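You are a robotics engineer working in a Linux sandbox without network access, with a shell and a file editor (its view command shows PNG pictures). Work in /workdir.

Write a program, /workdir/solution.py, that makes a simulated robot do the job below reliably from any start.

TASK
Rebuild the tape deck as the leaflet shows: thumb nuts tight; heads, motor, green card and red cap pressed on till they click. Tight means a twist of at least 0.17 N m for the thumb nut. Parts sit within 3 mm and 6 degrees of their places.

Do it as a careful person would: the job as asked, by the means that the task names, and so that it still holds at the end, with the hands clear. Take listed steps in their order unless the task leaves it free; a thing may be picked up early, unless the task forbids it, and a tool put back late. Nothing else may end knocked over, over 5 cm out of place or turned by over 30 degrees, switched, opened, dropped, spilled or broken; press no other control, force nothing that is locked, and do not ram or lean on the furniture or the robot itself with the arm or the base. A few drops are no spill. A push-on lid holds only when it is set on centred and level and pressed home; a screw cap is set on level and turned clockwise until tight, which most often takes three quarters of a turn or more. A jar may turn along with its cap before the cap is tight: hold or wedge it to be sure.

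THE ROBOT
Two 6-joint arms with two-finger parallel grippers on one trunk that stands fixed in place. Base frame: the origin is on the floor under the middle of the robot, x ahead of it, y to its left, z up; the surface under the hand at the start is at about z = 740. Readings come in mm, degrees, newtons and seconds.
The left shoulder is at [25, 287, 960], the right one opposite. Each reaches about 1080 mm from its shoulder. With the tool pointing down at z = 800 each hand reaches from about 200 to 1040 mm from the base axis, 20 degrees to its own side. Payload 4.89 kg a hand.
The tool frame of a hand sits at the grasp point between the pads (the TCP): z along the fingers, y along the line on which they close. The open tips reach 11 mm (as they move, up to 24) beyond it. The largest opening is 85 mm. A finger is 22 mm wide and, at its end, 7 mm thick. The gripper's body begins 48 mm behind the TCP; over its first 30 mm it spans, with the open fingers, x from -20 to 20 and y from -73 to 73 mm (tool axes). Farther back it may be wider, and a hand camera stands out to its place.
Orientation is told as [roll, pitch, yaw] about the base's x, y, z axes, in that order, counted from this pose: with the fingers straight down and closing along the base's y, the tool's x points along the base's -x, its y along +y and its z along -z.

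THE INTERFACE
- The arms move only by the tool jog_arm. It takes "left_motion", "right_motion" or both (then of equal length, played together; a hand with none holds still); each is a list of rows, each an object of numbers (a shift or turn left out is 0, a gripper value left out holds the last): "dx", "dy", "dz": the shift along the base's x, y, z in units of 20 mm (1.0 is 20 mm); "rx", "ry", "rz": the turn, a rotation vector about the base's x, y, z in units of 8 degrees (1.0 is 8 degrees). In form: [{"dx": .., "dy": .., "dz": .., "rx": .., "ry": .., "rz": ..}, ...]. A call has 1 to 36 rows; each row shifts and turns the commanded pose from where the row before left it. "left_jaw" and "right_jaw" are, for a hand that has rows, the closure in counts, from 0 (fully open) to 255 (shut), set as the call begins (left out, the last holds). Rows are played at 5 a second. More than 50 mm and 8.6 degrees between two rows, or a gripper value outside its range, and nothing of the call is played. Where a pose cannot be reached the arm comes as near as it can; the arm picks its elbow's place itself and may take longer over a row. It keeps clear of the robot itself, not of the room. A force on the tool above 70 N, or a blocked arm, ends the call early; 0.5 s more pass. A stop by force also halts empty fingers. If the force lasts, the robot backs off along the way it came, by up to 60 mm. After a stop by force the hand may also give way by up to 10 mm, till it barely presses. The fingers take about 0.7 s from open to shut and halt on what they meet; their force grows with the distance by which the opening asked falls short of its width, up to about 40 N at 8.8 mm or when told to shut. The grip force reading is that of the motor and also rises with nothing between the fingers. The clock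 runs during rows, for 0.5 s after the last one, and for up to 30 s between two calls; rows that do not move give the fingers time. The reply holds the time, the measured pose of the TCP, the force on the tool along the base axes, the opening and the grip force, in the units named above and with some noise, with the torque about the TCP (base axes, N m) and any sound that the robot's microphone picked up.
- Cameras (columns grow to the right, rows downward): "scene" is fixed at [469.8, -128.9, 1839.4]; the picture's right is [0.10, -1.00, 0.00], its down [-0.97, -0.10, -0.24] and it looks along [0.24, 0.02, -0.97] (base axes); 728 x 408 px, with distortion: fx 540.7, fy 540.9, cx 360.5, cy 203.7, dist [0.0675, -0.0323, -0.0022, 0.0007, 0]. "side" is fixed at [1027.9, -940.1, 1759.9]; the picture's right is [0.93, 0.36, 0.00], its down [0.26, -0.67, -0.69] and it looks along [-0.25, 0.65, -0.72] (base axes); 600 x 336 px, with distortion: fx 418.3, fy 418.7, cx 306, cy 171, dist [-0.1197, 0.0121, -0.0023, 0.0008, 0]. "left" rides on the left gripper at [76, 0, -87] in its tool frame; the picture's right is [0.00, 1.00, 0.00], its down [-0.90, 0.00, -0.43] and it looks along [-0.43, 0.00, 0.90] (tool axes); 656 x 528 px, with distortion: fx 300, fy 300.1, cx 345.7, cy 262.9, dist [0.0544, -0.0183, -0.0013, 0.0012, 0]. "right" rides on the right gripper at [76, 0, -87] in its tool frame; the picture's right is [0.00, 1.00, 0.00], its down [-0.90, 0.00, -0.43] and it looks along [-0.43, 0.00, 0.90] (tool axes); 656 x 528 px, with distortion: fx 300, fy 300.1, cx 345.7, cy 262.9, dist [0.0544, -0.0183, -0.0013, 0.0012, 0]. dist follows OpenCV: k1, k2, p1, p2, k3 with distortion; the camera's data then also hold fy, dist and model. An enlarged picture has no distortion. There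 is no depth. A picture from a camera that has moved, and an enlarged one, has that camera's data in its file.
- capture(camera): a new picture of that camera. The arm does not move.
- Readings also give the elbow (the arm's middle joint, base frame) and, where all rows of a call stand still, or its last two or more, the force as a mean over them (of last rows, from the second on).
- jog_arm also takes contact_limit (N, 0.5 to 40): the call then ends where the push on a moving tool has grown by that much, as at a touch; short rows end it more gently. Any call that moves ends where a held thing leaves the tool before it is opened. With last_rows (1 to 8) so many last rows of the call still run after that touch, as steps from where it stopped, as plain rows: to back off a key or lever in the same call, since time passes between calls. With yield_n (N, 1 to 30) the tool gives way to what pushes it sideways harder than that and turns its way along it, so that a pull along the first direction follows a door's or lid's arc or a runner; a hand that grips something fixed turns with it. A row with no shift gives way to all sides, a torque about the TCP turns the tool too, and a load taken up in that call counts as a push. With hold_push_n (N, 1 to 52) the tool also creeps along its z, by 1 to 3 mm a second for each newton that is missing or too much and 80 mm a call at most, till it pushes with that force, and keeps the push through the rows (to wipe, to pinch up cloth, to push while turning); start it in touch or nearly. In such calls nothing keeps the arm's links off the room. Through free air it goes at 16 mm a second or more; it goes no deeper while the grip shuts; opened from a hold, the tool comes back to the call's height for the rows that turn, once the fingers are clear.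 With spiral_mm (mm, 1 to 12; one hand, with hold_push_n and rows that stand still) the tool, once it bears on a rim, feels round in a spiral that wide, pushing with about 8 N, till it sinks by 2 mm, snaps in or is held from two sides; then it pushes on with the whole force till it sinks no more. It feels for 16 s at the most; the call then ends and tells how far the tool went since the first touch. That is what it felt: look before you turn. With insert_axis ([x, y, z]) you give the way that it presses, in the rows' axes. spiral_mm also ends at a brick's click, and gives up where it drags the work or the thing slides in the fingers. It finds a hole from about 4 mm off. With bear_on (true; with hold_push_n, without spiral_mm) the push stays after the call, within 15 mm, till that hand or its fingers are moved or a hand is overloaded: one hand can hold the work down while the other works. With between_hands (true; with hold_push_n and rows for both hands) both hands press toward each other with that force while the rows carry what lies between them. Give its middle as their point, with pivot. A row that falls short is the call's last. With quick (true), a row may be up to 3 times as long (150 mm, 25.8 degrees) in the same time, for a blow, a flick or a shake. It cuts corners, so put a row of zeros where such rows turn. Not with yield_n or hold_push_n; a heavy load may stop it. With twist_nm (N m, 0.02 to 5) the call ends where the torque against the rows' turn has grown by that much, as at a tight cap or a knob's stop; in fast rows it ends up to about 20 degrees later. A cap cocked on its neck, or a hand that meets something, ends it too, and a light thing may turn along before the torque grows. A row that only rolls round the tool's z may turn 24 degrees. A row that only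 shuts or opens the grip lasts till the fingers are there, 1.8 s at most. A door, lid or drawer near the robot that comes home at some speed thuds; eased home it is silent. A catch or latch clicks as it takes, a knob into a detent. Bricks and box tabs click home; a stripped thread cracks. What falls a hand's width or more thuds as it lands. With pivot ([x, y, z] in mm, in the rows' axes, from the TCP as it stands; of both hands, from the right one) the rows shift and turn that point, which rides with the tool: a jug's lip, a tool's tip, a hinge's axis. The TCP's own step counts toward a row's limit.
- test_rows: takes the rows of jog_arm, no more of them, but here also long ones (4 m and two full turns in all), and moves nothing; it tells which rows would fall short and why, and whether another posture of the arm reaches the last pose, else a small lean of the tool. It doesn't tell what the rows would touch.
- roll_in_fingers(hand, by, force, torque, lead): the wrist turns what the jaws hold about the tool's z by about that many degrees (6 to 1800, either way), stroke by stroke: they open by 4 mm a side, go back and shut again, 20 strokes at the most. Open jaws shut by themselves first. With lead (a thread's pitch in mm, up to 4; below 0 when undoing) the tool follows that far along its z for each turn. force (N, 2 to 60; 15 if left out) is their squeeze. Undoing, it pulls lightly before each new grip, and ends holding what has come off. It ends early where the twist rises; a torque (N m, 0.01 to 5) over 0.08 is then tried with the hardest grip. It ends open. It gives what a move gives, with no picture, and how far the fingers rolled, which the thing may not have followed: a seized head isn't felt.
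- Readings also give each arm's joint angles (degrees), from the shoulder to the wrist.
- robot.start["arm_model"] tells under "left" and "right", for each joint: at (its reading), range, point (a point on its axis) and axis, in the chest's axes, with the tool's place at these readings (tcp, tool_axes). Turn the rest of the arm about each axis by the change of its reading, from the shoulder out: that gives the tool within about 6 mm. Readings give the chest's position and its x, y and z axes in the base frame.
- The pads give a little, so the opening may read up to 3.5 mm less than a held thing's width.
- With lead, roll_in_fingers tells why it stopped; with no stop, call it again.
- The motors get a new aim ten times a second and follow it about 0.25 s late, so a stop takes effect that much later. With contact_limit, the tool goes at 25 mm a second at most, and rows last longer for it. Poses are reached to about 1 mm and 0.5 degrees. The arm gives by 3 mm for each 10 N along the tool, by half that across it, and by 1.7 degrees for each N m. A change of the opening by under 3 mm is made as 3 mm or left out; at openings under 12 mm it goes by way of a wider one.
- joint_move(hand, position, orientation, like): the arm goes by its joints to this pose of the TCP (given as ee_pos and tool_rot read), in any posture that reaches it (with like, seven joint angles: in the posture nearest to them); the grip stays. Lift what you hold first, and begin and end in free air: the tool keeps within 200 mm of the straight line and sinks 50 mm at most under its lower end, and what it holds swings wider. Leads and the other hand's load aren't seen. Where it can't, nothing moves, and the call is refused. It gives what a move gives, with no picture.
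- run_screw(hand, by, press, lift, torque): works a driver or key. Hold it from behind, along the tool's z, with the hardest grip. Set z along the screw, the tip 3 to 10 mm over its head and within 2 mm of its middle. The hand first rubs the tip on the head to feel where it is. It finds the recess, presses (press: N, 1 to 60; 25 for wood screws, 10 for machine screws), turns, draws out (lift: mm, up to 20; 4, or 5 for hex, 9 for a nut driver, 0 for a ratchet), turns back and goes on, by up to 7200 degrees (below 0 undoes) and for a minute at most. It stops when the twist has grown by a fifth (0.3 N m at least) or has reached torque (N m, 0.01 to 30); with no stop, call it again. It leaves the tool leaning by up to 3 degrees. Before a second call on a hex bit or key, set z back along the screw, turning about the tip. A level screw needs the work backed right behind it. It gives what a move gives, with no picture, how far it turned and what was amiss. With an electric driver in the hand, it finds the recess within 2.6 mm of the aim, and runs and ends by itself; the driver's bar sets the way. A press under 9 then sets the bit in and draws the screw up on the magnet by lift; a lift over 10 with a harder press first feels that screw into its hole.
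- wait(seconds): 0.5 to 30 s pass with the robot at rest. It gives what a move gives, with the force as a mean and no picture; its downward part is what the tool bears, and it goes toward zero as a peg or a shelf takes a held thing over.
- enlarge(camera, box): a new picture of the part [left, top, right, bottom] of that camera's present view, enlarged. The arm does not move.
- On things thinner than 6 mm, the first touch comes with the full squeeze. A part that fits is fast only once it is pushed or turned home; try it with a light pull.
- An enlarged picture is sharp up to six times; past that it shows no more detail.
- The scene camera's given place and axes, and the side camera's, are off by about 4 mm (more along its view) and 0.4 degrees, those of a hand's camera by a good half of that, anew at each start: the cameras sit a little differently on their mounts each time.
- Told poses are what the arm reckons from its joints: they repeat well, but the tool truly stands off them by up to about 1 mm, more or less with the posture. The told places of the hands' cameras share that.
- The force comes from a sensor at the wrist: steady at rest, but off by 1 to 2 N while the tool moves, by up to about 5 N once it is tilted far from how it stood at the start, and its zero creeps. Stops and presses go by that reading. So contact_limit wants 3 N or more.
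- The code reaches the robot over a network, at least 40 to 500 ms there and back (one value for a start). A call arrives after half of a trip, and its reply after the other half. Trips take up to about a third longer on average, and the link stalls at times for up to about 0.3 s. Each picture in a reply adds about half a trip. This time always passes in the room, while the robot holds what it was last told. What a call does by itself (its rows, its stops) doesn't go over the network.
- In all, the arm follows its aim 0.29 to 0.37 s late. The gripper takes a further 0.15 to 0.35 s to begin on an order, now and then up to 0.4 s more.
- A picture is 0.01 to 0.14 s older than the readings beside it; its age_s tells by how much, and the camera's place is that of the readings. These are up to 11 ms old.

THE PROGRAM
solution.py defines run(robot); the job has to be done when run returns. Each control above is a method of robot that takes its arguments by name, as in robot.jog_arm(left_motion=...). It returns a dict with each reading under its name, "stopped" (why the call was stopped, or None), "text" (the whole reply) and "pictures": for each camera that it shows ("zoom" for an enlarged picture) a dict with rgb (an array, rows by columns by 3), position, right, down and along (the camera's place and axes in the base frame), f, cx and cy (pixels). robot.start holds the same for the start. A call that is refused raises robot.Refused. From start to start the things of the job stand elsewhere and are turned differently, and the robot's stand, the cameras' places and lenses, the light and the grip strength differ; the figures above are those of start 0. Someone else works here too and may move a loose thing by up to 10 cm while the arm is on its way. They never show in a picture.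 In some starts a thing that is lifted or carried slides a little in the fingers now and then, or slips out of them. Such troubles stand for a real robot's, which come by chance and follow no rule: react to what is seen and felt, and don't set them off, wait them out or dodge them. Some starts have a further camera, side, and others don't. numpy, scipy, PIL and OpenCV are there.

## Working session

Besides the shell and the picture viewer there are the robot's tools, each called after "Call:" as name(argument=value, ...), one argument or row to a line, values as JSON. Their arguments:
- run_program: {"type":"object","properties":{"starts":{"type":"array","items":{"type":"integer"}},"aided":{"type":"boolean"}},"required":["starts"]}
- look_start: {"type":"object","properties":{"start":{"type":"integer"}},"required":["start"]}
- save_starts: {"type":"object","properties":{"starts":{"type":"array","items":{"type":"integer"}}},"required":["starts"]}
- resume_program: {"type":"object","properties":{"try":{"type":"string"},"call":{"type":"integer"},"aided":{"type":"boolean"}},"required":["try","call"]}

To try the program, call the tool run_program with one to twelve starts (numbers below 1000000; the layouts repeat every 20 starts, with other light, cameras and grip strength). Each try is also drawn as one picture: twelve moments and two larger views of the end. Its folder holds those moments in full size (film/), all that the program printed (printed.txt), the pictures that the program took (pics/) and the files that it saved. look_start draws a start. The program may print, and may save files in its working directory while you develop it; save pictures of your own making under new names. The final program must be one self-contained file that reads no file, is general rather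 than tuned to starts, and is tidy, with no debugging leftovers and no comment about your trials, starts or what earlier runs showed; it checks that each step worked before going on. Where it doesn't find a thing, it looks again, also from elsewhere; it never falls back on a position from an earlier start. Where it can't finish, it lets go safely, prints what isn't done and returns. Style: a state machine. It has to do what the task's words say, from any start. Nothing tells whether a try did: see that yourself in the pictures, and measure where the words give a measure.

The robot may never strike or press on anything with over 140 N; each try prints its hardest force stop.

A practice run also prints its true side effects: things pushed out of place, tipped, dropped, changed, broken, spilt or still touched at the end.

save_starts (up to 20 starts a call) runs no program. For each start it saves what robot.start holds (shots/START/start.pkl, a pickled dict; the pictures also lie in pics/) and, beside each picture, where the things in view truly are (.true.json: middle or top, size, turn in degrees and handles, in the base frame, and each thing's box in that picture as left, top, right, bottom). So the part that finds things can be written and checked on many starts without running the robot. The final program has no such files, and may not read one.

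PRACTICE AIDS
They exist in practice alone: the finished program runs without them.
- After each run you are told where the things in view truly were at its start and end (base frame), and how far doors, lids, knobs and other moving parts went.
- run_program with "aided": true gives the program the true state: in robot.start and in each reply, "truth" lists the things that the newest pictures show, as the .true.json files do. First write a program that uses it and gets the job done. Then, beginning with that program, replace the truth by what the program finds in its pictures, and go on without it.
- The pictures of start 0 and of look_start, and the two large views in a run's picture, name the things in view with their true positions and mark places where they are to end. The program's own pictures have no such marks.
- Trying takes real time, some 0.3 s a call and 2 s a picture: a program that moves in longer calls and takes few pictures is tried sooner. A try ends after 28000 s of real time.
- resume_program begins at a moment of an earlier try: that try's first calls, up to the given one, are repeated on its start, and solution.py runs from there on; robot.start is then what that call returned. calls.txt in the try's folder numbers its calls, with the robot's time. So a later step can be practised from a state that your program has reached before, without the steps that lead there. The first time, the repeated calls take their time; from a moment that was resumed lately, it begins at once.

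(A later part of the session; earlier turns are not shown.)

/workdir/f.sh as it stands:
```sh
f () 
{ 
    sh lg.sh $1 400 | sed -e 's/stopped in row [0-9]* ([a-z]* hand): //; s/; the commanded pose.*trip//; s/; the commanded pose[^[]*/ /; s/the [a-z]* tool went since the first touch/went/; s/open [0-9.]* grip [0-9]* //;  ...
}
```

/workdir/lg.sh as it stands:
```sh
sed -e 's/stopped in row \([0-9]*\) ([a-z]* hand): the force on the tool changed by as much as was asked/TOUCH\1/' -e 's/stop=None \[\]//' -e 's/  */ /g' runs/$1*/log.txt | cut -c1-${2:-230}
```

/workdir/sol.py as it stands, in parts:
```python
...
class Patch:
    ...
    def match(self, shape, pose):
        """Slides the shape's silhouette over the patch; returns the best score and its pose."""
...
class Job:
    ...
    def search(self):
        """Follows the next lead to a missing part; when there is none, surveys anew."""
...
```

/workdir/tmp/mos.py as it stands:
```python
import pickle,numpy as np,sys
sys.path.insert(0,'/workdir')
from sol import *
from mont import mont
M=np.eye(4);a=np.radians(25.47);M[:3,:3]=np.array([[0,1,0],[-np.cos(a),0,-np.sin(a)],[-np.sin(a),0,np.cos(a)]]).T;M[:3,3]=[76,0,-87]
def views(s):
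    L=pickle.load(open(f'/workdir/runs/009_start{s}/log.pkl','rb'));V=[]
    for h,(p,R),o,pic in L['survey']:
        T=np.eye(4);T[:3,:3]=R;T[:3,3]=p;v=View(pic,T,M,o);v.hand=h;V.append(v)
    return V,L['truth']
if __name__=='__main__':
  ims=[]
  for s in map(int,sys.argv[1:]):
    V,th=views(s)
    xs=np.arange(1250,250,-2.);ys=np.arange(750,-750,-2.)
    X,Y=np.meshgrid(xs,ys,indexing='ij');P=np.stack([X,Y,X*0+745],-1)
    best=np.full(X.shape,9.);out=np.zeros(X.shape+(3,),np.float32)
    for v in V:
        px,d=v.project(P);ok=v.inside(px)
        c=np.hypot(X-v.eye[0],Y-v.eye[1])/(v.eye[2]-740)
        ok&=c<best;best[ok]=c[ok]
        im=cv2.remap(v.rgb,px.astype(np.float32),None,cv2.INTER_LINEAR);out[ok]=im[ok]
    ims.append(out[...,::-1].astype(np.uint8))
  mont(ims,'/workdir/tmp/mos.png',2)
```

```bash
cd /workdir && . ./f.sh; f 019_start44 40 330 210 | head -190
```

```text
== approach [dull drum half] call 53 t=94
 #11 [('dull drum', 0.93)]
== pick [dull drum half] call 55 t=102
 plan left 3.0 w23 (1008,242,781 y-15 l-20) (846,176,781 y-15 l-20) aside
 gripped F [-0.2, -1.4, 1.5] M [0.22, -0.01, 0.05] 
 #12 held [ 9.95 0.3 39.86] change [ 0.16 0.16 -0.09 0.03 -0.11 -0.01] support 0.78 0.78
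== set_aside [dull drum half] call 61 t=113
 #13 held [ 9.87 0.13 39.33] change [-0.08 -0.16 -0.54 0. 0.57 -0.01] support 0.91 0.89
 put F [0.0, -0.6, 1.3] M [0.15, -0.04, 0.0] stop=TOUCH6 []
== approach [dull drum half] call 67 t=123
 #14 [('dull drum', 0.93)]
== pick [dull drum half] call 69 t=125
 plan left 0.0 w23 (850,175,778 y-15 l0) (759,-11,808 y-26 l0) mounts
 gripped F [-0.3, -0.4, 0.6] M [0.05, -0.07, 0.01] 
 #15 held [-0.13 0.12 38.7 ] change [-0.23 0.06 -0. 0.03 -0.03 -0. ] support 0.76 0.76
== aim [dull drum half] call 75 t=134
 #16 held [-0.18 0.09 38.53] change [-0.05 -0.03 -0.16 -0. -0.26 -0. ] support 0.89 0.89
 #17 deck change [ 0.53 -0.43 0. 0. -0. -0.12] support 0.89
== lower [dull drum half] call 77 t=137
 entry off [ 0.19 0.5 51.47 0.02 0.11 -0.08] F [0.2, -0.3, -0.4] M [0.04, 0.02, 0.0] 
 lowered off [-0.11 0.2 1.07 0.16 -0.29 -0.08] F [0.1, 0.2, 1.3] M [0.0, 0.05, 0.01] stop=TOUCH15 []
 #18 pre [-0.05 0.42 1.03] support 0.85
 #19 deck change [-0.03 0.38 0. 0. -0. -0.02] support 0.97
 #20 rise *1.4:0.88 1.5:0.88 1.6:0.88 1.6:0.88
== approach [shiny drum half] call 85 t=149
 #21 [('shiny dru', 0.9)]
== pick [shiny drum half] call 88 t=159
 plan right 0.0 w38 (552,-340,777 y0 l0) (759,-11,820 y19 l0) mounts
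 gripped F [-0.7, 0.1, -0.1] M [-0.04, -0.11, 0.03] 
 #22 held [-0.13 0.05 37.12] change [-0.27 -0.05 0.02 -0.02 0.06 0. ] support 0.75 0.75
== aim [shiny drum half] call 94 t=170
 #23 held [-0.11 0.07 37.22] change [ 0.02 0.02 0.1 -0. 0.18 0. ] support 0.81 0.8
 #24 deck change [-0.32 -1.06 0.01 0. -0. -0.18] support 0.97
== lower [shiny drum half] call 96 t=173
 entry off [ 0.08 -0.01 37.98 -0.08 -0.31 -0.04] F [0.0, -0.2, -1.2] M [0.03, 0.01, 0.02] 
 lowered off [-0.02 -0.31 1.08 0.01 0.04 0.06] F [-0.4, -0.7, 0.7] M [0.06, 0.02, 0.04] stop=TOUCH12 []
 #25 pre [0.02 0.25 1.06] support 0.88
 #26 deck change [-0.34 -0.05 0.01 0. -0. -0.07] support 0.96
 #27 rise *1.0:0.89 1.1:0.89 2.1:0.77 10.2:0.47
== approach [thumb nut] call 104 t=184
 #28 [('thumb nut', 0.97)]
== pick [thumb nut] call 107 t=196
 plan left 0.0 w25 (844,303,766 y0 l0) (759,-12,832 y-26 l0) mounts
 gripped F [0.2, -0.6, 1.2] M [0.08, 0.01, 0.0] 
 #29 held [-0.47 0.19 25.5 ] change [-0.22 -0.24 -0. -0.01 0. -0. ] support 0.95 0.94
== aim [thumb nut] call 113 t=206
 #30 held [-0.47 0.05 25.67] change [-0. -0.14 0.18 0. -0.02 -0. ] support 0.85 0.85
 #31 deck change [ 0.48 0.92 0. 0. -0. 0.32] support 0.95
== lower [thumb nut] call 115 t=209
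 entry off [ 0.17 0.41 15.41 0.13 0.03 0.31] F [0.1, -0.5, 0.3] M [0.07, 0.0, 0.0] 
 lowered off [ 0.17 0.21 6.51 -0.14 -0.06 0.21] F [-0.5, 0.4, 2.7] M [-0.04, 0.01, -0.04] stop=TOUCH6 []
== screw [thumb nut] call 119 t=215
 rolled off [ 0.27 0.31 3.61 0.72 0.27 -149.69] F [0.6, -0.3, 0.7] M [0.05, 0.06, 0.01] stop=None ['fingers rolled: 1050.0', 'strokes: 7']
 rolled off [ 0.07 0.51 2.21 0.14 -0.59 -149.49] F [0.2, -0.8, 0.2] M [0.12, 0.0, 0.0] stop=None ['fingers rolled: 900.0', 'strokes: 6']
 rolled off [ 0.07 1.01 1.41 -1.15 -0.81 -16.39] F [1.3, -0.4, -0.1] M [0.07, 0.16, 0.0] stop=the twist at the wrist rose to the torque asked for ['fingers rolled: 200.0', 'strokes: 4']
 nipped off [-0.03 0.81 1.31 -1.01 -0.98 1.11] F [0.3, -1.2, -0.1] M [0.21, 0.01, -0.18] stop=the torque grew by the amount asked []
 #32 pre [0.22 0.43 1.3 ] support 0.82
 #33 deck change [ 0.04 0.54 0. 0. -0. 0.02] support 0.96
 #34 rise *0.6:0.95 0.7:0.95 4.4:0.46 9.8:0.36
== approach [pinch roller] call 129 t=388
 #35 [('guide rol', 0.93), ('pinch rol', 0.93)]
== pick [pinch roller] call 131 t=391
 plan left 0.3 w17 (609,-242,769 y-30 l-0) (750,-107,797 y4 l0) mounts
 gripped F [0.3, 0.0, 0.3] M [0.03, 0.03, -0.01] 
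 #36 held [-1.03 0.21 29.5 ] change [-0.25 0.36 0. 0.03 -0.02 0. ] support 0.77 0.76
== aim [pinch roller] call 137 t=402
 #37 held [-1.11 0.32 29.54] change [-0.08 0.12 0.04 0.02 -0.39 0. ] support 0.93 0.92
 #38 deck change [ 0.02 0.14 0. -0. -0. 0.14] support 0.89
== lower [pinch roller] call 139 t=404
 entry off [ 0.18 0.07 34.04 -0.04 -0.02 0.27] F [0.2, 0.0, -0.2] M [-0.01, 0.01, -0.01] 
 lowered off [ 0.28 0.07 0.64 -0.04 -0.02 -0.33] F [0.1, 0.7, 1.8] M [-0.11, -0.05, -0.01] stop=TOUCH11 []
 #39 pre [-0.22 0.53 0.63] support 0.86
 #40 deck change [-0.07 -0.14 0. -0. -0. 0.12] support 0.86
 #41 rise *0.5:0.96 0.7:0.96 7.4:0.50 8.8:0.46
== approach [guide roller] call 145 t=412
 #42 [('guide rol', 0.95)]
== pick [guide roller] call 147 t=416
 plan left 0.2 w13 (726,227,769 y-0 l-0) (736,42,798 y-85 l0) mounts
 gripped F [-0.2, -0.5, 1.0] M [0.06, -0.05, 0.0] 
 #43 held [-0.15 0.14 29.8 ] change [-0.06 0.25 0. 0.03 -0.04 0. ] support 0.88 0.88
== aim [guide roller] call 153 t=426
 #44 held [-0.21 0.45 29.69] change [-0.06 0.3 -0.11 0.01 -0.34 0. ] support 0.79 0.78
 #45 deck change [ 0.71 -0.31 0. 0. 0. -0.21] support 0.96
== lower [guide roller] call 155 t=429
 entry off [ 0.04 0.22 27.27 -0.2 0.22 -0.09] F [0.3, -0.4, 0.8] M [0.06, 0.03, -0.01] 
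 lowered off [ 0.14 0.12 0.27 0.04 -0.26 -0.09] F [-1.3, 1.3, 5.3] M [-0.05, 0.02, 0.01] 
 #46 pre [0.24 0.15 0.25] support 0.81
 #47 deck change [ 0.13 -0.08 0. 0. 0. -0.03] support 0.99
 #48 rise *-0.7:0.94 -0.1:0.91 3.8:0.65 9.8:0.43
== approach [guide roller] call 162 t=439
 #49 [('guide rol', 0.96)]
== pick [guide roller] call 165 t=450
 plan right 0.1 w13 (689,-228,769 y-0 l-0) (745,-66,798 y49 l0) mounts
 gripped F [0.0, 0.6, 0.0] M [-0.08, -0.01, 0.03] 
 #50 held [-0.12 -0.02 29.2 ] change [ 0.23 0.27 0. 0.02 -0.04 -0. ] support 0.92 0.91
== aim [guide roller] call 171 t=460
 #51 held [-0.2 0.03 29.08] change [-0.08 0.05 -0.13 0. -0.41 0. ] support 0.88 0.88
 #52 deck change [-0.66 -0.43 0. -0. 0. -0.24] support 0.92
== lower [guide roller] call 173 t=463
 entry off [ 0.44 0.06 27.69 -0.33 0. -0.15] F [-0.2, 0.4, -0.3] M [-0.06, -0.03, 0.02] 
 lowered off [-0.26 -0.24 0.19 0.19 -0.32 -0.15] F [-0.6, -3.1, 6.5] M [-0.05, 0.05, 0.02] 
 #53 pre [-0.1 -0.19 0.2 ] support 0.90
 #54 deck change [-0.04 -0.15 0. -0. 0. 0.05] support 0.91
 #55 rise *-0.5:0.98 -0.4:0.97 7.3:0.49 9.6:0.43
== approach [audio head] call 181 t=474
 #56 [('thumb nut', 0.85), ('audio hea_', 0.84)]
== pick [audio head] call 183 t=481
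 plan right 5.3 w22 (765,-251,766 y-44 l45) (757,-250,766 y-0 l-45) aside
 gripped F [1.2, -0.2, 1.8] M [-0.13, 0.0, 0.15] 
 #57 held [ 5.44 0.11 30.99] change [ 0.08 -0.02 0.1 -0. -0.06 -0.01] support 0.99 0.99
== set_aside [audio head] call 189 t=494
 #58 held [ 5.56 0.04 31.04] change [ 0.11 -0.07 0.05 -0.01 0.24 0.01] support 0.93 0.93
 put F [1.3, 1.4, -2.3] M [-0.15, -0.18, -0.11] stop=TOUCH6 []
== approach [audio head] call 195 t=506
 #59 [('audio hea', 0.89)]
== pick [audio head] call 197 t=508
 plan right 2.1 w22 (774,-249,773 y-1 l-0) (781,-74,798 y4 l0) mounts
 gripped F [0.1, 0.9, 0.9] M [-0.13, 0.01, 0.01] 
 #60 held [-1.01 0.05 33.81] change [-0.46 0.1 0.01 0.01 0.02 0. ] support 0.66 0.65
== aim [audio head] call 203 t=519
 #61 held [-0.96 0.06 33.85] change [ 0.05 0.01 0.04 -0. 0.25 0. ] support 0.84 0.84
 #62 deck change [ 0.23 0.08 0. -0. -0. -0.05] support 0.96
== lower [audio head] call 205 t=521
 entry off [-0.8 -0.19 11.44 0. -0.13 -0.13] F [-0.2, 0.7, -0.1] M [-0.09, -0.03, 0.01] 
 lowered off [ 0.3 0.21 7.34 0. -0.13 -0.13] F [0.0, 0.5, 1.1] M [-0.07, 0.04, 0.02] stop=TOUCH5 []
 spiral off [-0.1 0.01 6.94 0.45 -0.8 0.28] F [0.5, 0.6, 0.0] M [-0.07, 0.01, 0.0] stop=it sank and bears again, or is held from two sides ['went: [-0.8, -0.5, -0.5]']
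 spiral off [ 0.4 0.81 6.44 -0.59 -0.27 0.26] F [0.5, -0.4, 0.7] M [-0.07, -0.02, -0.01] stop=it sank and bears again, or is held from two sides ['went: [0.7, 0.9, -0.5]']
 TROUBLE the audio head does not go on F [0.5, -0.4, 0.7] M [-0.07, -0.02, -0.01] stop=it sank and bears again, or is held from two sides ['went: [0.7, 0.9, -0.5]']
== aim [audio head] call 212 t=543
 #63 held [-0.9 0.09 33.91] change [ 0.06 0.02 0.06 -0. 0.28 0.01] support 0.87 0.86
 #64 deck change [ 0.33 0.43 0. -0. -0. 0.06] support 0.96
== lower [audio head] call 214 t=544
 entry off [ 0.47 -0.29 12.18 0.11 -0.24 0.11] F [0.2, 0.8, -0.7] M [-0.11, 0.03, 0.01] 
 lowered off [-0.03 0.11 6.78 0.03 -0.44 0.11] F [0.8, -0.1, 0.6] M [-0.07, 0.04, 0.02] stop=TOUCH5 []
 spiral off [-0.63 -1.49 7.08 1.33 -0.45 0.23] F [0.8, 1.4, 0.4] M [-0.02, 0.09, 0.01] stop=it sank and bears again, or is held from two sides ['went: [-0.8, -1.9, 0.1]']
 spiral off [-0.33 0.01 6.48 0.24 -0.53 0.21] F [0.1, -1.1, -0.2] M [-0.12, 0.01, 0.01] stop=it sank and bears again, or is held from two sides ['went: [0.4, 1.6, -0.7]']
 TROUBLE the audio head does not go on F [0.1, -1.1, -0.2] M [-0.12, 0.01, 0.01] stop=it sank and bears again, or is held from two sides ['went: [0.4, 1.6, -0.7]']
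== aim [audio head] call 221 t=566
 #65 held [-0.85 -0.18 33.86] change [ 0.05 -0.27 -0.06 0. 0.24 -0.03] support 0.86 0.85
 #66 deck change [-0.38 -0.4 0. -0. -0. 0.11] support 0.97
== lower [audio head] call 223 t=568
 entry off [-0.68 0.94 11.84 -0.2 -0.12 0.15] F [0.1, 0.4, -0.1] M [-0.07, 0.0, -0.01] 
 lowered off [ 0.22 0.34 6.84 -0.2 -0.12 0.15] F [0.6, 0.7, 0.9] M [-0.07, 0.01, 0.03] stop=TOUCH4 []
 spiral off [ 1.22 -0.56 6.74 0.32 1.02 -0.14] F [0.5, 2.0, 0.8] M [-0.03, 0.05, 0.02] stop=it sank and bears again, or is held from two sides ['went: [1.0, -1.0, -0.3]']
 spiral off [ 0.32 -2.06 7.44 1.37 0.39 -0.02] F [-1.3, 0.9, 0.3] M [-0.14, 0.06, 0.0] stop=it sank and bears again, or is held from two sides ['went: [-1.1, -1.6, 0.4]']
 TROUBLE the audio head does not go on F [-1.3, 0.9, 0.3] M [-0.14, 0.06, 0.0] stop=it sank and bears again, or is held from two sides ['went: [-1.1, -1.6, 0.4]']
== set_aside [audio head] call 230 t=592
 #67 held [-0.86 -0.05 33.88] change [-0.01 0.13 0.03 0. -0.03 -0.01] support 0.74 0.74
 put F [0.5, 0.7, 0.8] M [-0.11, 0.06, 0.03] stop=TOUCH6 []
== approach [audio head] call 236 t=602
 #68 [('audio hea', 0.88)]
== pick [audio head] call 238 t=604
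 plan right 2.1 w22 (774,-249,773 y-1 l-0) (782,-74,798 y4 l0) mounts
 gripped F [0.1, 1.0, 0.3] M [-0.12, 0.01, 0.01] 
 #69 held [-0.55 -0.05 33.59] change [-0.34 0.64 -0. 0.01 0.02 0.01] support 0.68 0.66
== aim [audio head] call 244 t=614
 #70 held [-0.51 -0.24 33.68] change [ 0.04 -0.19 0.08 0. 0.2 -0. ] support 0.86 0.86
 #71 deck change [ 0.12 -0.26 0. 0. -0. -0.1 ] support 0.95
== lower [audio head] call 246 t=616
 entry off [-0.12 0.41 12.3 -0.02 0.12 -0.21] F [0.4, 0.9, -0.8] M [-0.13, 0.05, 0.02] 
 lowered off [ 0.48 -0.09 6.8 -0.02 0.12 -0.21] F [0.7, 1.1, 0.5] M [-0.12, 0.07, 0.01] stop=TOUCH4 []
 spiral off [-1.32 0.41 7. -0.4 -1.51 0.09] F [1.1, 0.1, 0.8] M [-0.07, 0.09, 0.02] stop=it sank and bears again, or is held from two sides ['went: [-1.7, 0.5, 0.0]']
 spiral off [-0.52 -0.99 6.5 0.47 -1.05 0.2 ] F [0.0, 1.8, 0.4] M [-0.06, 0.05, 0.0] stop=it sank and bears again, or is held from two sides ['went: [0.6, -1.1, -0.5]']
 TROUBLE the audio head does not go on F [0.0, 1.8, 0.4] M [-0.06, 0.05, 0.0] stop=it sank and bears again, or is held from two sides ['went: [0.6, -1.1, -0.5]']
== aim [audio head] call 253 t=638
 #72 held [-0.49 -2.03 33.77] change [ 0.02 -1.79 0.09 0. 0.09 -0.05] support 0.56 0.55
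 #73 deck change [-0.1 -0.32 0. -0. -0. 0.03] support 0.96
== lower [audio head] call 255 t=639
 entry off [-0.14 0.01 12.07 0.28 0.12 0.07] F [0.5, 0.2, -0.4] M [-0.03, 0.07, 0.05] 
 lowered off [0.06 0.01 9.07 0.28 0.02 0.17] F [0.3, 0.8, 0.5] M [-0.08, 0.02, 0.05] stop=TOUCH4 []
 spiral off [ 1.36 -0.89 6.37 -0.39 1.08 0.47] F [0.3, -0.2, 0.6] M [-0.07, 0.1, 0.03] stop=it sank and bears again, or is held from two sides ['went: [1.6, -0.4, -1.9]']
 spiral off [-1.04 -0.99 5.87 -0.65 -0.94 -0.13] F [0.1, -1.2, 1.1] M [0.02, 0.12, 0.04] stop=it sank and bears again, or is held from two sides ['went: [-2.7, -0.3, -0.4]']
== press [audio head] call 260 t=662
 pushed off [-1.04 -1.19 4.27 -0.85 -0.95 -0.14] F [-6.8, -7.5, 20.4] M [-0.09, 0.29, 0.04] 
 SOUND 262 ['heard: snap']
 pushed off [-0.64 -0.49 1.17 -1.05 -1.07 -0.14] F [-9.4, -7.1, 30.8] M [-0.41, 0.38, 0.08] 
 #74 pre [1.28 0.64 1.13] support 0.85
 #75 deck change [-0.62 0.19 0. -0. -0. -0.14] support 0.94
 #76 rise *1.5:0.48 1.7:0.48 3.9:0.34
== approach [erase head] call 266 t=672
 #77 [('red cap', 0.98), ('erase hea_', 0.94)]
== pick [erase head] call 269 t=690
 plan left 7.4 w16 (623,123,766 y-47 l45) (731,175,766 y-0 l-45) aside
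 gripped F [-1.6, 1.9, 0.6] M [-0.26, -0.17, 0.05] 
 #78 held [ 4.65 -0.13 31.45] change [ 0.13 0. 0.13 -0. -0.02 -0. ] support 0.93 0.92
== set_aside [erase head] call 275 t=707
 #79 held [ 4.61 -0.43 31.42] change [-0.04 -0.3 -0.03 0. -0.07 -0.01] support 0.94 0.94
 put F [0.8, -1.1, 3.3] M [0.24, 0.2, 0.05] stop=TOUCH6 []
== approach [erase head] call 281 t=719
 #80 [('erase hea', 0.97)]
```

```bash
cd /workdir && grep -A3 "== pick \[erase" runs/019_start41/log.txt | grep plan | head -5; grep -A3 "== pick \[erase" runs/019_start41/log.txt | grep plan | tail -5;  grep -A3 "== pick \[audio" runs/019_start46/log.txt | grep plan | head -5; grep -A3 "== pick \[audio" runs/019_start46/log.txt | grep plan | tail -4; grep -h "== choose \[erase" runs/019_start41/log.txt | head -3;  grep -h "== choose \[audio" runs/019_start46/log.txt | head -3; cat tmp/pl.py
```

```text
  plan left 2.0 w16 (803,233,765 y-15 l-0) (775,250,765 y-15 l-0) aside
  plan left 1.0 w16 (775,250,765 y-15 l-0) (775,250,765 y-15 l-0) aside
  plan left 1.0 w16 (775,250,765 y-15 l-0) (775,250,765 y-15 l-0) aside
  plan left 1.0 w16 (775,250,765 y-14 l-0) (775,250,765 y-14 l-0) aside
  plan left 1.0 w16 (776,250,765 y-13 l-0) (775,250,765 y-13 l-0) aside
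  plan left 1.0 w16 (774,250,765 y8 l-0) (775,250,765 y8 l-0) aside
  plan left 1.0 w16 (775,250,765 y9 l-0) (775,250,765 y9 l-0) aside
  plan left 1.0 w16 (775,250,765 y9 l-0) (775,250,765 y9 l-0) aside
  plan left 9.8 w16 (783,252,767 y-170 l-25) (760,293,761 y60 l65) aside
  plan left 0.2 w14 (751,276,773 y-30 l-0) (801,41,798 y2 l0) mounts
  plan right 1.4 w22 (899,-382,765 y17 l0) (825,-300,765 y-13 l0) aside
  plan right 1.0 w22 (824,-299,765 y-13 l0) (825,-300,765 y-13 l0) aside
  plan right 1.0 w22 (825,-300,765 y-13 l-0) (825,-300,765 y-13 l-0) aside
  plan right 1.0 w22 (825,-299,765 y-13 l-0) (825,-300,765 y-13 l-0) aside
  plan right 1.0 w22 (826,-300,765 y-12 l-0) (825,-300,765 y-12 l-0) aside
  plan right 1.0 w22 (823,-300,765 y11 l0) (825,-300,765 y11 l0) aside
  plan right 1.0 w22 (823,-300,765 y11 l0) (825,-300,765 y11 l0) aside
  plan right 11.4 w22 (831,-299,767 y-168 l-25) (735,-242,761 y-60 l65) aside
  plan right 2.3 w22 (725,-225,773 y-59 l-0) (745,-50,798 y0 l-0) mounts
== choose [erase head] call 232 t=602 real=536
== choose [erase head] call 247 t=645 real=565
== choose [erase head] call 261 t=672 real=588
== choose [audio head] call 170 t=478 real=433
== choose [audio head] call 184 t=502 real=450
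== choose [audio head] call 198 t=526 real=467
import sys,time;sys.path.insert(0,'/workdir/tmp')
from mos import *
from reach import arms
np.set_printoptions(precision=0,suppress=True,linewidth=200)
def desc(p):
    f=lambda T:'(%.0f,%.0f,%.0f y%.0f l%.0f)'%(*T[:3,3],heading(-T[:3,0]),np.degrees(np.arcsin(np.clip(T[2,0],-1,1))))
    return '%s %.1f w%.0f %s>%s'%(p.arm.name[0],p.cost,p.width,f(p.pick),f(p.put))
for s in map(int,sys.argv[1:]):
    V,th=views(s);sc=Scene(V);sc.notice(V);A=arms(s-20)
    print('start',s)
    for st in STEPS:
        out=[];t0=time.time()
        t=[t for t in sc.loose if t.kind is st.kind][0]
        try:
            for k in range(4):
                p=Planner(sc,A,t,st).plan()
                if p.mounts: out.append(desc(p) if p.cost>4 else 'ok');break
                out.append(desc(p));t.pose=p.put@inverse(p.pick)@t.pose
        except Trouble as e: out.append('!! '+str(e))
        sc.loose.remove(t);sc.mounted[st]=shift(*st.place)
        if out!=['ok']: print('  ',st.kind.name,'%.1fs'%(time.time()-t0),' | '.join(out))
```

```bash
cd /workdir && for s in 40 41 42 43 46; do echo "## $s"; sh lg.sh 019_start$s 400 | awk '/^== lower/{h=$3$4;n=0} /^ (entry|lowered|spiral|pushed)|SOUND| pre /{b[n++]=$0} /^== (check|recover)/{s=0;for(i=0;i<n;i++) if(b[i]~/^ spiral/) s=1; if(s && h!~/audio|erase|green/){print h; for(i=0;i<n;i++) print b[i]} n=0}' | sed -e 's/open [0-9.]* grip [0-9]* //; s/stopped in row [0-9]* ([a-z]* hand): //; s/; the commanded pose[^[]*/ /; s/the [a-z]* tool went since the first touch/went/' | cut -c1-220; done
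```

```text
## 40
[guideroller]
 entry off [-0.09 -0.01 27.47 0.24 -0.24 -0.23] F [1.6, 0.3, -0.2] M [-0.07, 0.25, 0.06] 
 lowered off [-0.39 0.29 4.17 0.05 0.13 0.37] F [1.3, 0.4, -0.5] M [0.03, 0.3, 0.01] stop=TOUCH8 []
 spiral off [-0.49 0.09 0.17 0.22 -0.14 0.37] F [0.6, 1.4, 0.4] M [-0.18, 0.23, 0.05] stop=it sank and bears again, or is held from two sides ['went: [-0.1, -0.1, -3.6]']
 #46 pre [ 0.17 -0.43 0.15] support 0.90
[bridgebar]
 entry off [ 0.48 0.41 23.49 0.11 0.14 -0.02] F [-0.1, -0.5, -0.4] M [0.07, 0.0, 0.0] 
 lowered off [-0.22 -0.09 2.79 -0.29 0.04 0.18] F [0.5, -0.4, 0.3] M [0.03, -0.03, -0.03] stop=TOUCH8 []
 spiral off [-1.62 1.51 1.99 -0.99 0.16 -0.73] F [0.5, -1.4, 1.7] M [0.07, 0.11, -0.06] stop=it sank and bears again, or is held from two sides ['went: [-1.4, 1.6, -0.6]']
 #151 pre [ 1.58 -0.17 1.92] support 0.59
## 41
## 42
[dulldrum
 entry off [-0.29 -0.09 51.8 -0.03 0.12 0.1 ] F [0.5, 0.5, -0.6] M [-0.05, 0.08, 0.0] 
 lowered off [-0.79 0.11 16.3 -0.18 -0.04 -0.3 ] F [-1.0, 1.0, 0.0] M [-0.13, -0.06, 0.0] stop=TOUCH12 []
 spiral off [-5.79 7.11 1.9 -0.82 0.26 -1.49] F [-3.3, 0.4, 5.6] M [-0.05, 0.16, -0.03] stop=None ['went: [-5.3, 6.8, -0.2]']
 #15 pre [-6.02 -5.61 1.89] support 0.17
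[pinchroller]
 entry off [ 0.04 -0.25 33.63 -0.39 0.04 -0. ] F [-0.5, 0.2, 0.3] M [-0.04, -0.07, -0.01] 
 lowered off [ 0.24 -0.05 27.43 -0.39 0.04 -0. ] F [0.4, 0.2, 0.0] M [-0.03, 0.06, -0.02] stop=TOUCH4 []
 spiral off [-0.06 -0.15 0.63 -0.19 -0.16 -0. ] F [0.2, -0.4, 2.0] M [-0.08, 0.0, -0.02] stop=it sank and bears again, or is held from two sides ['went: [0.0, -0.2, 0.0]']
 #38 pre [0.12 0.07 0.63] support 0.84
## 43
[shinydrum
 entry off [ 0.29 -0.08 38.06 0.01 -0.09 0.04] F [-0.8, -0.5, -0.1] M [0.09, -0.11, 0.0] 
 lowered off [ 0.29 -0.18 21.16 0.01 -0.09 0.04] F [-0.5, -0.2, -1.3] M [0.04, -0.04, -0.01] stop=TOUCH7 []
 spiral off [-4.81 -0.08 -0.14 -0.04 -0.28 0.54] F [7.2, -5.2, 3.5] M [0.1, -0.07, 0.0] stop=None ['went: [-4.6, 0.2, -1.5]']
 #25 pre [-0.17 -3.95 -0.15] support 0.28
[pinchroller]
 entry off [ 0.17 0.03 33.78 0.12 -0.31 0.42] F [-0.1, -0.4, -0.2] M [0.03, -0.01, 0.0] 
 lowered off [-0.03 -0.27 27.18 0.12 -0.21 0.42] F [-0.1, -0.5, -0.2] M [0.01, 0.03, 0.0] stop=TOUCH5 []
 spiral off [-0.13 0.43 0.28 -1.28 -0.13 0.33] F [0.3, -0.3, 1.1] M [-0.03, -0.01, 0.01] stop=it sank and bears again, or is held from two sides ['went: [0.0, 0.6, -27.1]']
 #39 pre [0.25 0.32 0.28] support 0.83
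## 46
[largecam
 entry off [-0.19 -0.84 24.08 -0.11 0.05 0.21] F [0.2, -0.9, 0.3] M [0.06, -0.01, -0.04] 
 lowered off [-0.39 -0.34 16.98 -0.06 0.13 0.21] F [-0.6, -0.2, 1.8] M [0.09, 0.02, -0.03] stop=TOUCH5 []
 spiral off [-0.49 0.36 -0.32 -0.29 -0.08 0.21] F [-1.0, -1.5, 2.7] M [0.14, -0.13, -0.05] stop=it sank and bears again, or is held from two sides ['went: [0.0, 0.7, -17.1]']
 #1284 pre [-0.08 -0.13 -0.32] support 0.69
```

```bash
cd /workdir && for s in 40 41 43 46; do echo "## $s"; sh lg.sh 019_start$s 400 | awk '/^== lower/{h=$3$4;n=0} /^ (lowered|spiral|pushed)|SOUND/{b[n++]=$0} /^== (check|recover)/{s=0;for(i=0;i<n;i++) if(b[i]~/snap/) s=1; if(s){print h; for(i=0;i<n;i++) print b[i]} n=0}' | sed -e 's/open [0-9.]* grip [0-9]* //; s/stopped in row [0-9]* ([a-z]* hand): //; s/; the commanded pose[^[]*/ /; s/the [a-z]* tool went since the first touch/went/; s/ M \[[^]]*\]//; s/it sank and bears again, or is held from two sides/SANK/' | cut -c1-150; done
```

```text
## 40
[audiohead]
 lowered off [ 0.24 -0.13 5.43 -0.24 0.1 -0.11] F [0.5, 0.5, -1.8] stop=TOUCH4 []
 SOUND 220 ['heard: snap']
 pushed off [ 0.34 -0.03 0.73 -0.14 0.2 -0.11] F [-5.1, -2.2, 21.6] 
[erasehead]
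 lowered off [ 0.05 0.3 6.98 0.1 0.05 -0.02] F [1.5, 0.5, -0.6] stop=TOUCH5 []
 spiral off [-0.95 -0. 5.18 0.69 -0.86 0.09] F [2.1, 1.2, 0.7] stop=SANK ['went: [-1.0, -0.3, -1.7]']
 SOUND 255 ['heard: snap']
 pushed off [-0.95 -0.1 1.08 0.89 -1.07 0.09] F [-3.1, 0.0, 22.8] 
[redcap]
 lowered off [-0.3 0.25 2.31 0.24 -0.39 0.12] F [2.3, 0.0, 3.0] stop=TOUCH5 []
 SOUND 274 ['heard: snap']
 pushed off [-0.4 -0.45 -0.09 0.41 -0.54 0.14] F [-2.5, 2.8, 21.2] 
[greencard]
 lowered off [-0.08 0.24 5.83 0.05 -0.19 -0.09] F [1.0, 1.1, -1.0] stop=TOUCH5 []
 spiral off [-2.28 -1.96 3.43 1.41 -1.92 -0.37] F [1.2, 1.2, 0.7] stop=SANK ['went: [-2.2, -2.4, -2.4]']
 SOUND 325 ['heard: snap']
 pushed off [-1.48 -1.56 0.23 1.21 -1.81 -0.37] F [-3.8, -0.8, 21.2] 
[motor]call
 lowered off [-0.61 0.6 2.11 -0.03 0.16 -0.1 ] F [1.9, 1.0, 0.0] stop=TOUCH5 []
 SOUND 356 ['heard: snap']
 pushed off [-0.21 -0.1 -0.19 0.77 0.15 -0.1 ] F [-4.6, -3.1, 19.4] 
## 41
[audiohead]
 lowered off [ 0.42 0.37 6.8 0.11 -0.27 -0.18] F [-0.8, -0.2, 0.8] stop=TOUCH5 []
 spiral off [-1.68 -0.03 5.4 0.18 -2.27 -0.28] F [0.3, -0.8, 0.7] stop=SANK ['went: [-2.0, -0.5, -1.1]']
 pushed off [-1.28 -0.13 4.4 0.08 -2.27 -0.18] F [-8.1, -3.2, 20.7] 
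 SOUND 228 ['heard: snap']
 pushed off [-1.48 0.07 0.8 -0.02 -2.17 -0.18] F [-10.7, -3.5, 31.8] 
[erasehead]
 lowered off [ 0.22 0.16 6.16 -0.02 0.16 -0.2 ] F [0.4, 1.9, -2.9] stop=TOUCH4 []
 spiral off [-0.88 0.76 5.36 -0.47 -1.05 -0.21] F [0.5, 0.7, -0.1] stop=SANK ['went: [-1.1, 0.4, -0.7]']
 SOUND 977 ['heard: snap']
 pushed off [-0.78 0.56 1.36 -0.37 -1.05 -0.21] F [-6.7, 3.3, 21.7] 
[redcap]
 SOUND 1010 ['heard: snap']
 lowered off [-0.32 0.38 0.94 0.09 -0.02 0.17] F [-0.1, 0.6, -9.0] stop=TOUCH5 []
[greencard]
 lowered off [ 0.18 -0.13 6.19 -0.07 0.07 -0.3 ] F [-0.8, 0.2, 0.3] stop=TOUCH4 []
 spiral off [-2.12 -0.03 5.69 0.19 -1.52 -0.61] F [-1.6, 1.1, 0.4] stop=SANK ['went: [-2.5, 0.1, -0.6]']
 spiral off [-0.72 -0.43 4.99 0.46 -0.71 -0.6 ] F [-1.9, 0.3, 0.4] stop=SANK ['went: [1.6, -0.4, -0.6]']
 pushed off [-0.62 -0.53 3.89 0.46 -0.81 -0.6 ] F [-7.0, 2.6, 21.8] 
 SOUND 1047 ['heard: snap']
 pushed off [-0.52 -0.23 1.09 0.36 -0.82 -0.6 ] F [-9.2, 4.2, 31.1] 
[motor]call
 lowered off [0.28 0.12 2.41 0.12 0.4 0.19] F [0.5, -0.3, 0.4] stop=TOUCH5 []
 SOUND 1081 ['heard: snap']
 pushed off [-0.12 0.12 0.71 0.03 0.22 0.19] F [-6.7, -1.8, 22.4] 
## 43
[audiohead]
 lowered off [ 0.26 -0.04 6.68 -0.2 -0.17 -0.19] F [1.7, -1.0, 1.0] stop=TOUCH5 []
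 spiral off [-1.94 1.26 5.88 -1.28 -1.78 -0.41] F [0.6, -1.4, 1.3] stop=SANK ['went: [-2.0, 1.0, -0.6]']
 spiral off [-2.44 1.06 5.48 -1.17 -2.68 -0.32] F [1.4, 0.4, 1.4] stop=SANK ['went: [-0.6, 0.0, -0.3]']
 pushed off [-2.24 0.86 4.38 -1.27 -2.88 -0.32] F [-4.7, 2.6, 20.8] 
 SOUND 276 ['heard: snap']
 pushed off [-1.54 0.66 -0.32 -0.97 -2.88 -0.31] F [-8.4, 3.1, 30.8] 
[erasehead]
 lowered off [ 0.02 0.03 7.42 0. -0.2 0.05] F [-1.1, -0.5, 1.0] stop=TOUCH5 []
 spiral off [-1.98 0.53 5.82 -0.39 -1.4 0.05] F [0.6, -1.1, 1.2] stop=SANK ['went: [-1.9, 0.4, -1.6]']
 spiral off [-2.88 -0.07 4.72 0.22 -2.4 0.15] F [0.8, -0.1, 0.6] stop=SANK ['went: [-1.1, -0.6, -0.8]']
 SOUND 311 ['heard: snap']
 pushed off [-2.48 -0.07 1.22 0.12 -2.4 0.15] F [-4.6, 0.6, 22.7] 
[redcap]
 lowered off [-0.03 -0.13 1.44 -0.2 0.02 0.02] F [-1.8, 0.5, 7.5] 
 SOUND 328 ['heard: snap']
 pushed off [-0.23 0.07 0.04 -0.13 -0.11 0.02] F [-6.5, 4.0, 21.6] 
[greencard]
 lowered off [-0.44 0.05 3.93 -0.03 -0.36 0.22] F [1.3, -0.5, -2.8] stop=TOUCH5 []
 SOUND 361 ['heard: snap']
 pushed off [ 0.16 0.05 0.73 -0.03 -0.36 0.22] F [-6.1, 0.9, 21.2] 
[motor]call
 lowered off [ 0.58 -0.83 2.18 0.12 0.01 0.19] F [-0.2, -0.8, 1.1] stop=TOUCH5 []
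 SOUND 395 ['heard: snap']
 pushed off [-0.12 -0.53 0.28 -0.23 -0.49 0.09] F [-6.2, -2.4, 22.4] 
## 46
[audiohead]
 lowered off [ 0.15 -0.18 7.38 -0.22 0.07 -0.14] F [-0.8, -0.1, 0.0] stop=TOUCH4 []
 spiral off [-0.95 -1.78 6.68 0.99 -1.02 -0.23] F [0.9, 0.0, 0.6] stop=SANK ['went: [-1.6, -1.4, -1.2]']
 spiral off [-0.75 -0.28 5.38 -0.11 -0.83 -0.24] F [0.1, -1.1, 1.3] stop=SANK ['went: [0.5, 1.2, -1.2]']
 SOUND 5549 ['heard: snap']
 pushed off [-0.55 -0.18 1.48 -0.42 -0.73 -0.34] F [-6.2, -5.5, 22.7] 
[erasehead]
 lowered off [ 0.01 0.61 7.46 -0.22 0.17 0.3 ] F [-0.2, -0.6, 0.7] stop=TOUCH4 []
 spiral off [-2.29 -0.39 4.96 0.81 -2.02 0.22] F [0.6, -0.1, 0.9] stop=SANK ['went: [-2.5, -1.2, -2.5]']
 SOUND 5583 ['heard: snap']
 pushed off [-1.99 -0.29 1.36 0.7 -1.72 0.22] F [-6.7, -4.0, 21.5] 
[redcap]
 lowered off [-0.04 -0.08 1.31 -0.04 0.13 -0.04] F [0.3, -0.4, 1.7] stop=TOUCH5 []
 SOUND 5602 ['heard: snap']
 pushed off [-0.14 0.02 -0.49 -0.23 0.07 0.06] F [-6.1, -4.6, 21.3] 
[greencard]
 lowered off [-0.03 -0.44 6.17 0.06 -0.12 -0.05] F [-1.3, -1.5, 1.7] stop=TOUCH4 []
 spiral off [-1.23 1.66 5.97 -1.24 -0.43 -1.25] F [0.4, -2.3, 1.5] stop=SANK ['went: [-1.2, 1.9, -0.5]']
 spiral off [ 0.97 -0.04 3.87 -1.04 -0.44 -0.25] F [-1.9, -0.6, 9.4] stop=None ['went: [2.1, -1.7, -1.8]']
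 SOUND 5636 ['heard: snap']
 pushed off [ 0.87 -0.64 0.67 -0.74 -0.53 -0.35] F [-2.8, -0.1, 21.9] 
[motor]call
 lowered off [ 0.12 -0.09 1.97 -0.18 -0.24 -0.13] F [0.2, -0.3, 2.2] stop=TOUCH5 []
 SOUND 5670 ['heard: snap']
 pushed off [-0.48 -0.19 0.67 -0.39 -0.45 -0.13] F [-6.9, -2.6, 22.1] 
```

```bash
cd /workdir && nproc && free -m | head -2 && cat > tmp/stat.py <<'E'
import sys,re,glob,numpy as np,collections
D=collections.defaultdict(lambda:collections.defaultdict(list))
num=lambda s:[float(x) for x in re.findall(r'-?\d+\.\d*',s)]
for r in sys.argv[1:]:
  for f in sorted(glob.glob('/workdir/runs/%s*/log.txt'%r)):
    k=''
    for l in open(f):
        m=re.match(r'== (\w+) \[(.*)\] call',l)
        if m: k=m.group(2)
        elif ' pre [' in l: D[k]['pre'].append(num(l.split('pre')[1])[2]);D[k]['xy'].append(np.hypot(*num(l.split('pre')[1])[:2]))
        elif ' rise ' in l and '*' in l:
            a,b=re.search(r'\*(-?[\d.]+):([\d.]+)',l).groups();D[k]['rise'].append(float(a));D[k]['sup'].append(float(b))
for k,d in D.items(): print('%-16s'%k,' '.join('%s %.1f/%.1f/%.1f'%(n,min(v),np.median(v),max(v)) if n!='sup' else 'sup %.2f/%.2f'%(min(v),np.median(v)) for n,v in d.items()))
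E
python3 tmp/stat.py 018 019_start40 019_start41 019_start43 019_start44 019_start46; grep -h -B3 -A1 "left the tool" runs/019*/log.txt | cut -c1-150
```

```text
2
               total        used        free      shared  buff/cache   available
Mem:            3984         305        3753          13         100        3679
dull drum half   pre 1.0/1.1/1.1 xy 0.2/0.4/0.7 rise 1.1/1.3/1.4 sup 0.85/0.88
shiny drum half  pre -0.1/1.1/1.7 xy 0.2/0.3/4.0 rise -0.8/0.7/1.0 sup 0.75/0.84
thumb nut        pre -1.0/-0.1/3.1 xy 0.1/0.7/1.5 rise -0.1/0.5/0.7 sup 0.90/0.96
pinch roller     pre 0.2/0.3/0.6 xy 0.3/0.3/0.6 rise -0.2/0.0/0.5 sup 0.93/0.96
guide roller     pre -0.2/0.1/0.2 xy 0.2/0.3/0.6 rise -1.6/-0.7/-0.2 sup 0.76/0.94
audio head       pre -0.2/0.8/1.5 xy 0.3/0.5/1.4 rise -0.4/0.0/1.5 sup 0.48/0.94
erase head       pre 1.1/1.4/1.4 xy 0.1/0.3/0.6 rise -0.9/-0.5/0.7 sup 0.49/0.95
red cap          pre -1.2/-0.1/0.9 xy 0.1/0.2/0.6 rise -0.6/-0.2/0.1 sup 0.86/0.94
green card       pre 0.3/0.7/1.1 xy 0.3/0.5/1.0 rise -0.6/0.2/0.3 sup 0.74/0.92
motor            pre -0.8/0.3/0.7 xy 0.1/0.5/0.7 rise 0.3/0.5/0.8 sup 0.74/0.83
black reel table pre -0.7/0.4/0.5 xy 0.1/0.3/0.5 rise -1.0/0.0/0.7 sup 0.42/0.44
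idler gear       pre -0.4/0.0/0.2 xy 0.2/0.4/0.5 rise 0.4/0.5/0.7 sup 0.58/0.62
white reel table pre -0.1/0.2/0.4 xy 0.1/0.3/0.5 rise 0.3/0.5/0.8 sup 0.49/0.53
small gear       pre -0.0/0.3/0.9 xy 0.2/0.3/0.4 rise -0.1/0.3/0.6 sup 0.56/0.59
large cam gear   pre -0.3/-0.2/0.1 xy 0.2/0.3/0.4 rise -0.2/0.2/0.4 sup 0.53/0.56
bridge bar       pre 0.6/1.5/2.2 xy 0.1/0.5/1.6 rise 1.3/1.6/3.3 sup 0.77/0.89
   gripped open 22.1 grip 41 F [2.4, 0.9, -2.4] M [0.14, 0.31, 0.29] stop=None []
  #57 held [ 5.77  0.15 30.77] change [-0.04  0.01 -0.02  0.   -0.07 -0.01] support 0.94 0.94
   SOUND 189 ['heard: thud']
  TROUBLE the right arm was stopped in row 6 (right hand): the held thing left the tool; the commanded pose is now the measured one open 0.0 grip 32 F
== recover [audio head] call 189 t=491 real=422
--
  #165 held [ 0.58  0.26 25.3 ] change [ 0.1  -0.13  0.   -0.01  0.   -0.  ] support 0.94 0.94
   lifted open 23.9 grip 41 F [2.5, 1.3, -1.9] M [-0.24, 0.4, 0.03] stop=None []
== aim [thumb nut] call 530 t=1278 real=1362
  TROUBLE the right arm was stopped in row 9 (right hand): the held thing left the tool; the commanded pose is now the measured one open 0.0 grip 32 F
== recover [thumb nut] call 531 t=1281 real=1364
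--
   lifted open 22.0 grip 33 F [0.3, -0.9, 0.0] M [0.14, 0.06, 0.04] stop=None []
== set_aside [audio head] call 207 t=649 real=546
  #61 held [-12.03  -0.07  27.07] change [-0.24 -0.14  0.25  0.01  0.53 -0.01] support 0.95 0.94
  TROUBLE the left arm was stopped in row 5 (left hand): the held thing left the tool; the commanded pose is now the measured one open 0.0 grip 27 F [
== recover [audio head] call 210 t=657 real=553
--
   lifted open 15.2 grip 33 F [-0.3, 0.1, -1.1] M [-0.02, -0.06, 0.0] stop=None []
== aim [white reel table] call 444 t=1186 real=1019
   SOUND 445 ['heard: thud']
  TROUBLE the right arm was stopped in row 10 (right hand): the held thing left the tool; the commanded pose is now the measured one open 0.0 grip 27 
== recover [white reel table] call 445 t=1189 real=1021
```

```bash
cd /workdir && ls runs/019_start44/ runs/019_start44/pics | head -20; ls runs/019_start44/dbg | sed -n '1,12p;150,170p' | tr '\n' ' '; grep -n "find_deck\|found deck\|deck change" runs/017_start31/log.txt | head; grep -h "rolled\|nipped" runs/019_start4[346]/log.txt | grep -v "stop=None \['fing" | sed 's/  */ /g; s/open.*M /M /' | cut -c1-200
```

```text
runs/019_start44/:
calls.txt
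ck
dbg
film
film.png
log.txt
pics
printed.txt
solution.py
views

runs/019_start44/pics:
000_left.json
000_left.png
000_right.json
000_right.png
000_scene.json
000_scene.png
000_side.json
001_cal.jpg 002_cal.jpg 003_cal.jpg 004_cal.jpg 005_cal.jpg 006_cal.jpg 007_cal.jpg 008_cal.jpg 009_cal.jpg 010_cal.jpg 011_scene.jpg 012_held_dull_drum_half.jpg 150_deck.jpg 151_rise_large_cam_gear.jpg 152_scene.jpg 153_held_bridge_bar.jpg 154_held_bridge_bar.jpg 155_deck.jpg 156_pre.jpg 157_deck.jpg 158_rise_bridge_bar.jpg 159_scene.jpg 160_held_thumb_nut.jpg 161_held_thumb_nut.jpg 162_deck.jpg 163_pre.jpg 164_deck.jpg 165_rise_thumb_nut.jpg 166_scene.jpg 167_held_thumb_nut.jpg 168_held_thumb_nut.jpg 169_deck.jpg 170_pre.jpg 36:  #16 deck change [ 0.39 -0.58  0.    0.   -0.   -0.18] support 0.89
42:  #17 deck change [ 0.21  0.7   0.    0.   -0.    0.09] support 0.93
65:  #25 deck change [ 0.51  0.98  0.    0.   -0.    0.19] support 0.94
71:  #26 deck change [ 0.2  -0.51  0.01  0.   -0.    0.  ] support 0.96
83:  #31 deck change [-1.07 -1.04  0.    0.   -0.   -0.29] support 0.93
94:  #32 deck change [ 0.19  0.29  0.    0.   -0.    0.13] support 0.90
106:  #37 deck change [ 0.71  1.02  0.01 -0.   -0.    0.32] support 0.88
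112:  #38 deck change [ 0.17 -0.19  0.    0.   -0.   -0.11] support 0.84
124:  #43 deck change [-0.59 -0.89  0.    0.   -0.   -0.16] support 0.88
130:  #44 deck change [ 0.01  0.01  0.    0.   -0.    0.11] support 0.88
 rolled off [ 0.38 0.32 -0.84 -0.01 0.3 34.91] M [0.13, -0.1, -0.01] stop=the twist at the wrist rose to the torque asked for ['fingers rolled: 224.0', 'strokes: 4']
 nipped off [ 0.78 0.42 -1.14 0.19 0.42 35.11] M [0.02, -0.04, 0.18] stop=None []
 rolled off [ 0.88 0.42 -0.94 0.3 0.41 32.51] M [0.04, -0.04, -0.01] stop=the twist at the wrist rose to the torque asked for ['fingers rolled: 0.0', 'strokes: 2']
 nipped off [ 0.78 0.62 -0.84 0.42 0.52 55.41] M [0.14, -0.01, -0.19] stop=stopped in row 3 (left hand): the torque grew by the amount asked; the commanded pose is now the measured one []
 rolled off [ -0.78 0.45 -0.59 -0.64 -0.2 -13.86] M [0.1, 0.06, 0.01] stop=the twist at the wrist rose to the torque asked for ['fingers rolled: 204.0', 'strokes: 4']
 nipped off [-0.48 0.55 -0.69 -0.89 -0.51 3.33] M [0.04, 0.05, -0.18] stop=stopped in row 5 (left hand): the torque grew by the amount asked; the commanded pose is now the measured one []
 rolled off [ 0.18 -0.55 0.4 0.67 0.58 -23.32] M [0.02, 0.13, 0.02] stop=the twist at the wrist rose to the torque asked for ['fingers rolled: 204.0', 'strokes: 4']
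 nipped off [ 0.38 -0.45 0.5 0.51 0.53 -10.22] M [0.1, 0.09, -0.16] stop=stopped in row 7 (right hand): the torque grew by the amount asked; the commanded pose is now the measured one []
 rolled off [ 0.07 1.01 1.41 -1.15 -0.81 -16.39] M [0.07, 0.16, 0.0] stop=the twist at the wrist rose to the torque asked for ['fingers rolled: 200.0', 'strokes: 4']
 nipped off [-0.03 0.81 1.31 -1.01 -0.98 1.11] M [0.21, 0.01, -0.18] stop=stopped in row 4 (left hand): the torque grew by the amount asked; the commanded pose is now the measured one []
 rolled off [-0.49 0.33 0.1 -0.05 1.51 41.18] M [-0.11, 0.18, 0.01] stop=the twist at the wrist rose to the torque asked for ['fingers rolled: 226.0', 'strokes: 4']
 nipped off [-0.59 0.23 -0.1 -0.24 1.6 60.38] M [-0.13, 0.18, -0.13] stop=stopped in row 3 (right hand): the torque grew by the amount asked; the commanded pose is now the measured one []
 rolled off [ -0.19 0.06 -0.09 -0.84 -1.15 -12.97] M [-0.21, 0.25, 0.01] stop=the twist at the wrist rose to the torque asked for ['fingers rolled: 200.0', 'strokes: 4']
 nipped off [ -0.19 -0.04 -0.29 -0.63 -0.96 -12.36] M [-0.15, 0.18, 0.24] stop=None []
 rolled off [-0.49 -0.14 -0.49 -0.55 -0.52 34.34] M [-0.05, 0.19, 0.01] stop=the twist at the wrist rose to the torque asked for ['fingers rolled: 131.0', 'strokes: 4']
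 nipped off [-0.39 -0.04 -0.49 -0.36 -0.45 34.84] M [0.03, 0.28, 0.22] stop=None []
 rolled off [-0.99 -0.24 -0.99 -0.34 -0.53 31.04] M [-0.09, 0.22, 0.01] stop=the twist at the wrist rose to the torque asked for ['fingers rolled: 181.0', 'strokes: 4']
 nipped off [-0.69 -0.14 -0.99 -0.1 -0.48 43.34] M [-0.14, 0.17, -0.2] stop=stopped in row 7 (right hand): the torque grew by the amount asked; the commanded pose is now the measured one []
 rolled off [ -0.73 -0.62 -0.15 0.12 0.24 -10.97] M [0.02, 0.04, 0.02] stop=the twist at the wrist rose to the torque asked for ['fingers rolled: 200.0', 'strokes: 4']
 nipped off [ -0.63 -0.62 -0.35 0.17 0.37 -10.37] M [0.07, 0.12, 0.26] stop=None []
 rolled off [-0.63 -0.22 -0.75 0.3 0.29 10.03] M [-0.04, 0.05, 0.02] stop=the twist at the wrist rose to the torque asked for ['fingers rolled: 151.0', 'strokes: 4']
 nipped off [-0.53 -0.12 -0.75 0.27 0.46 22.43] M [0.02, 0.04, -0.22] stop=stopped in row 7 (right hand): the torque grew by the amount asked; the commanded pose is now the measured one []
 rolled off [ -1.45 0.82 -0.61 -0.57 -0.24 -10.5 ] M [0.11, -0.04, 0.03] stop=the twist at the wrist rose to the torque asked for ['fingers rolled: 200.0', 'strokes: 4']
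 nipped off [-1.35 1.02 -0.41 -0.69 -0.61 12.4 ] M [0.11, -0.06, -0.16] stop=stopped in row 3 (right hand): the torque grew by the amount asked; the commanded pose is now the measured one []
 rolled off [ 0.4 -0.03 0.32 -0.06 -1.62 -13.89] M [0.1, 0.02, 0.03] stop=the twist at the wrist rose to the torque asked for ['fingers rolled: 205.0', 'strokes: 4']
 nipped off [ 0.4 0.17 0.22 0.14 -1.52 2.31] M [0.23, 0.07, -0.17] stop=stopped in row 5 (right hand): the torque grew by the amount asked; the commanded pose is now the measured one []
```

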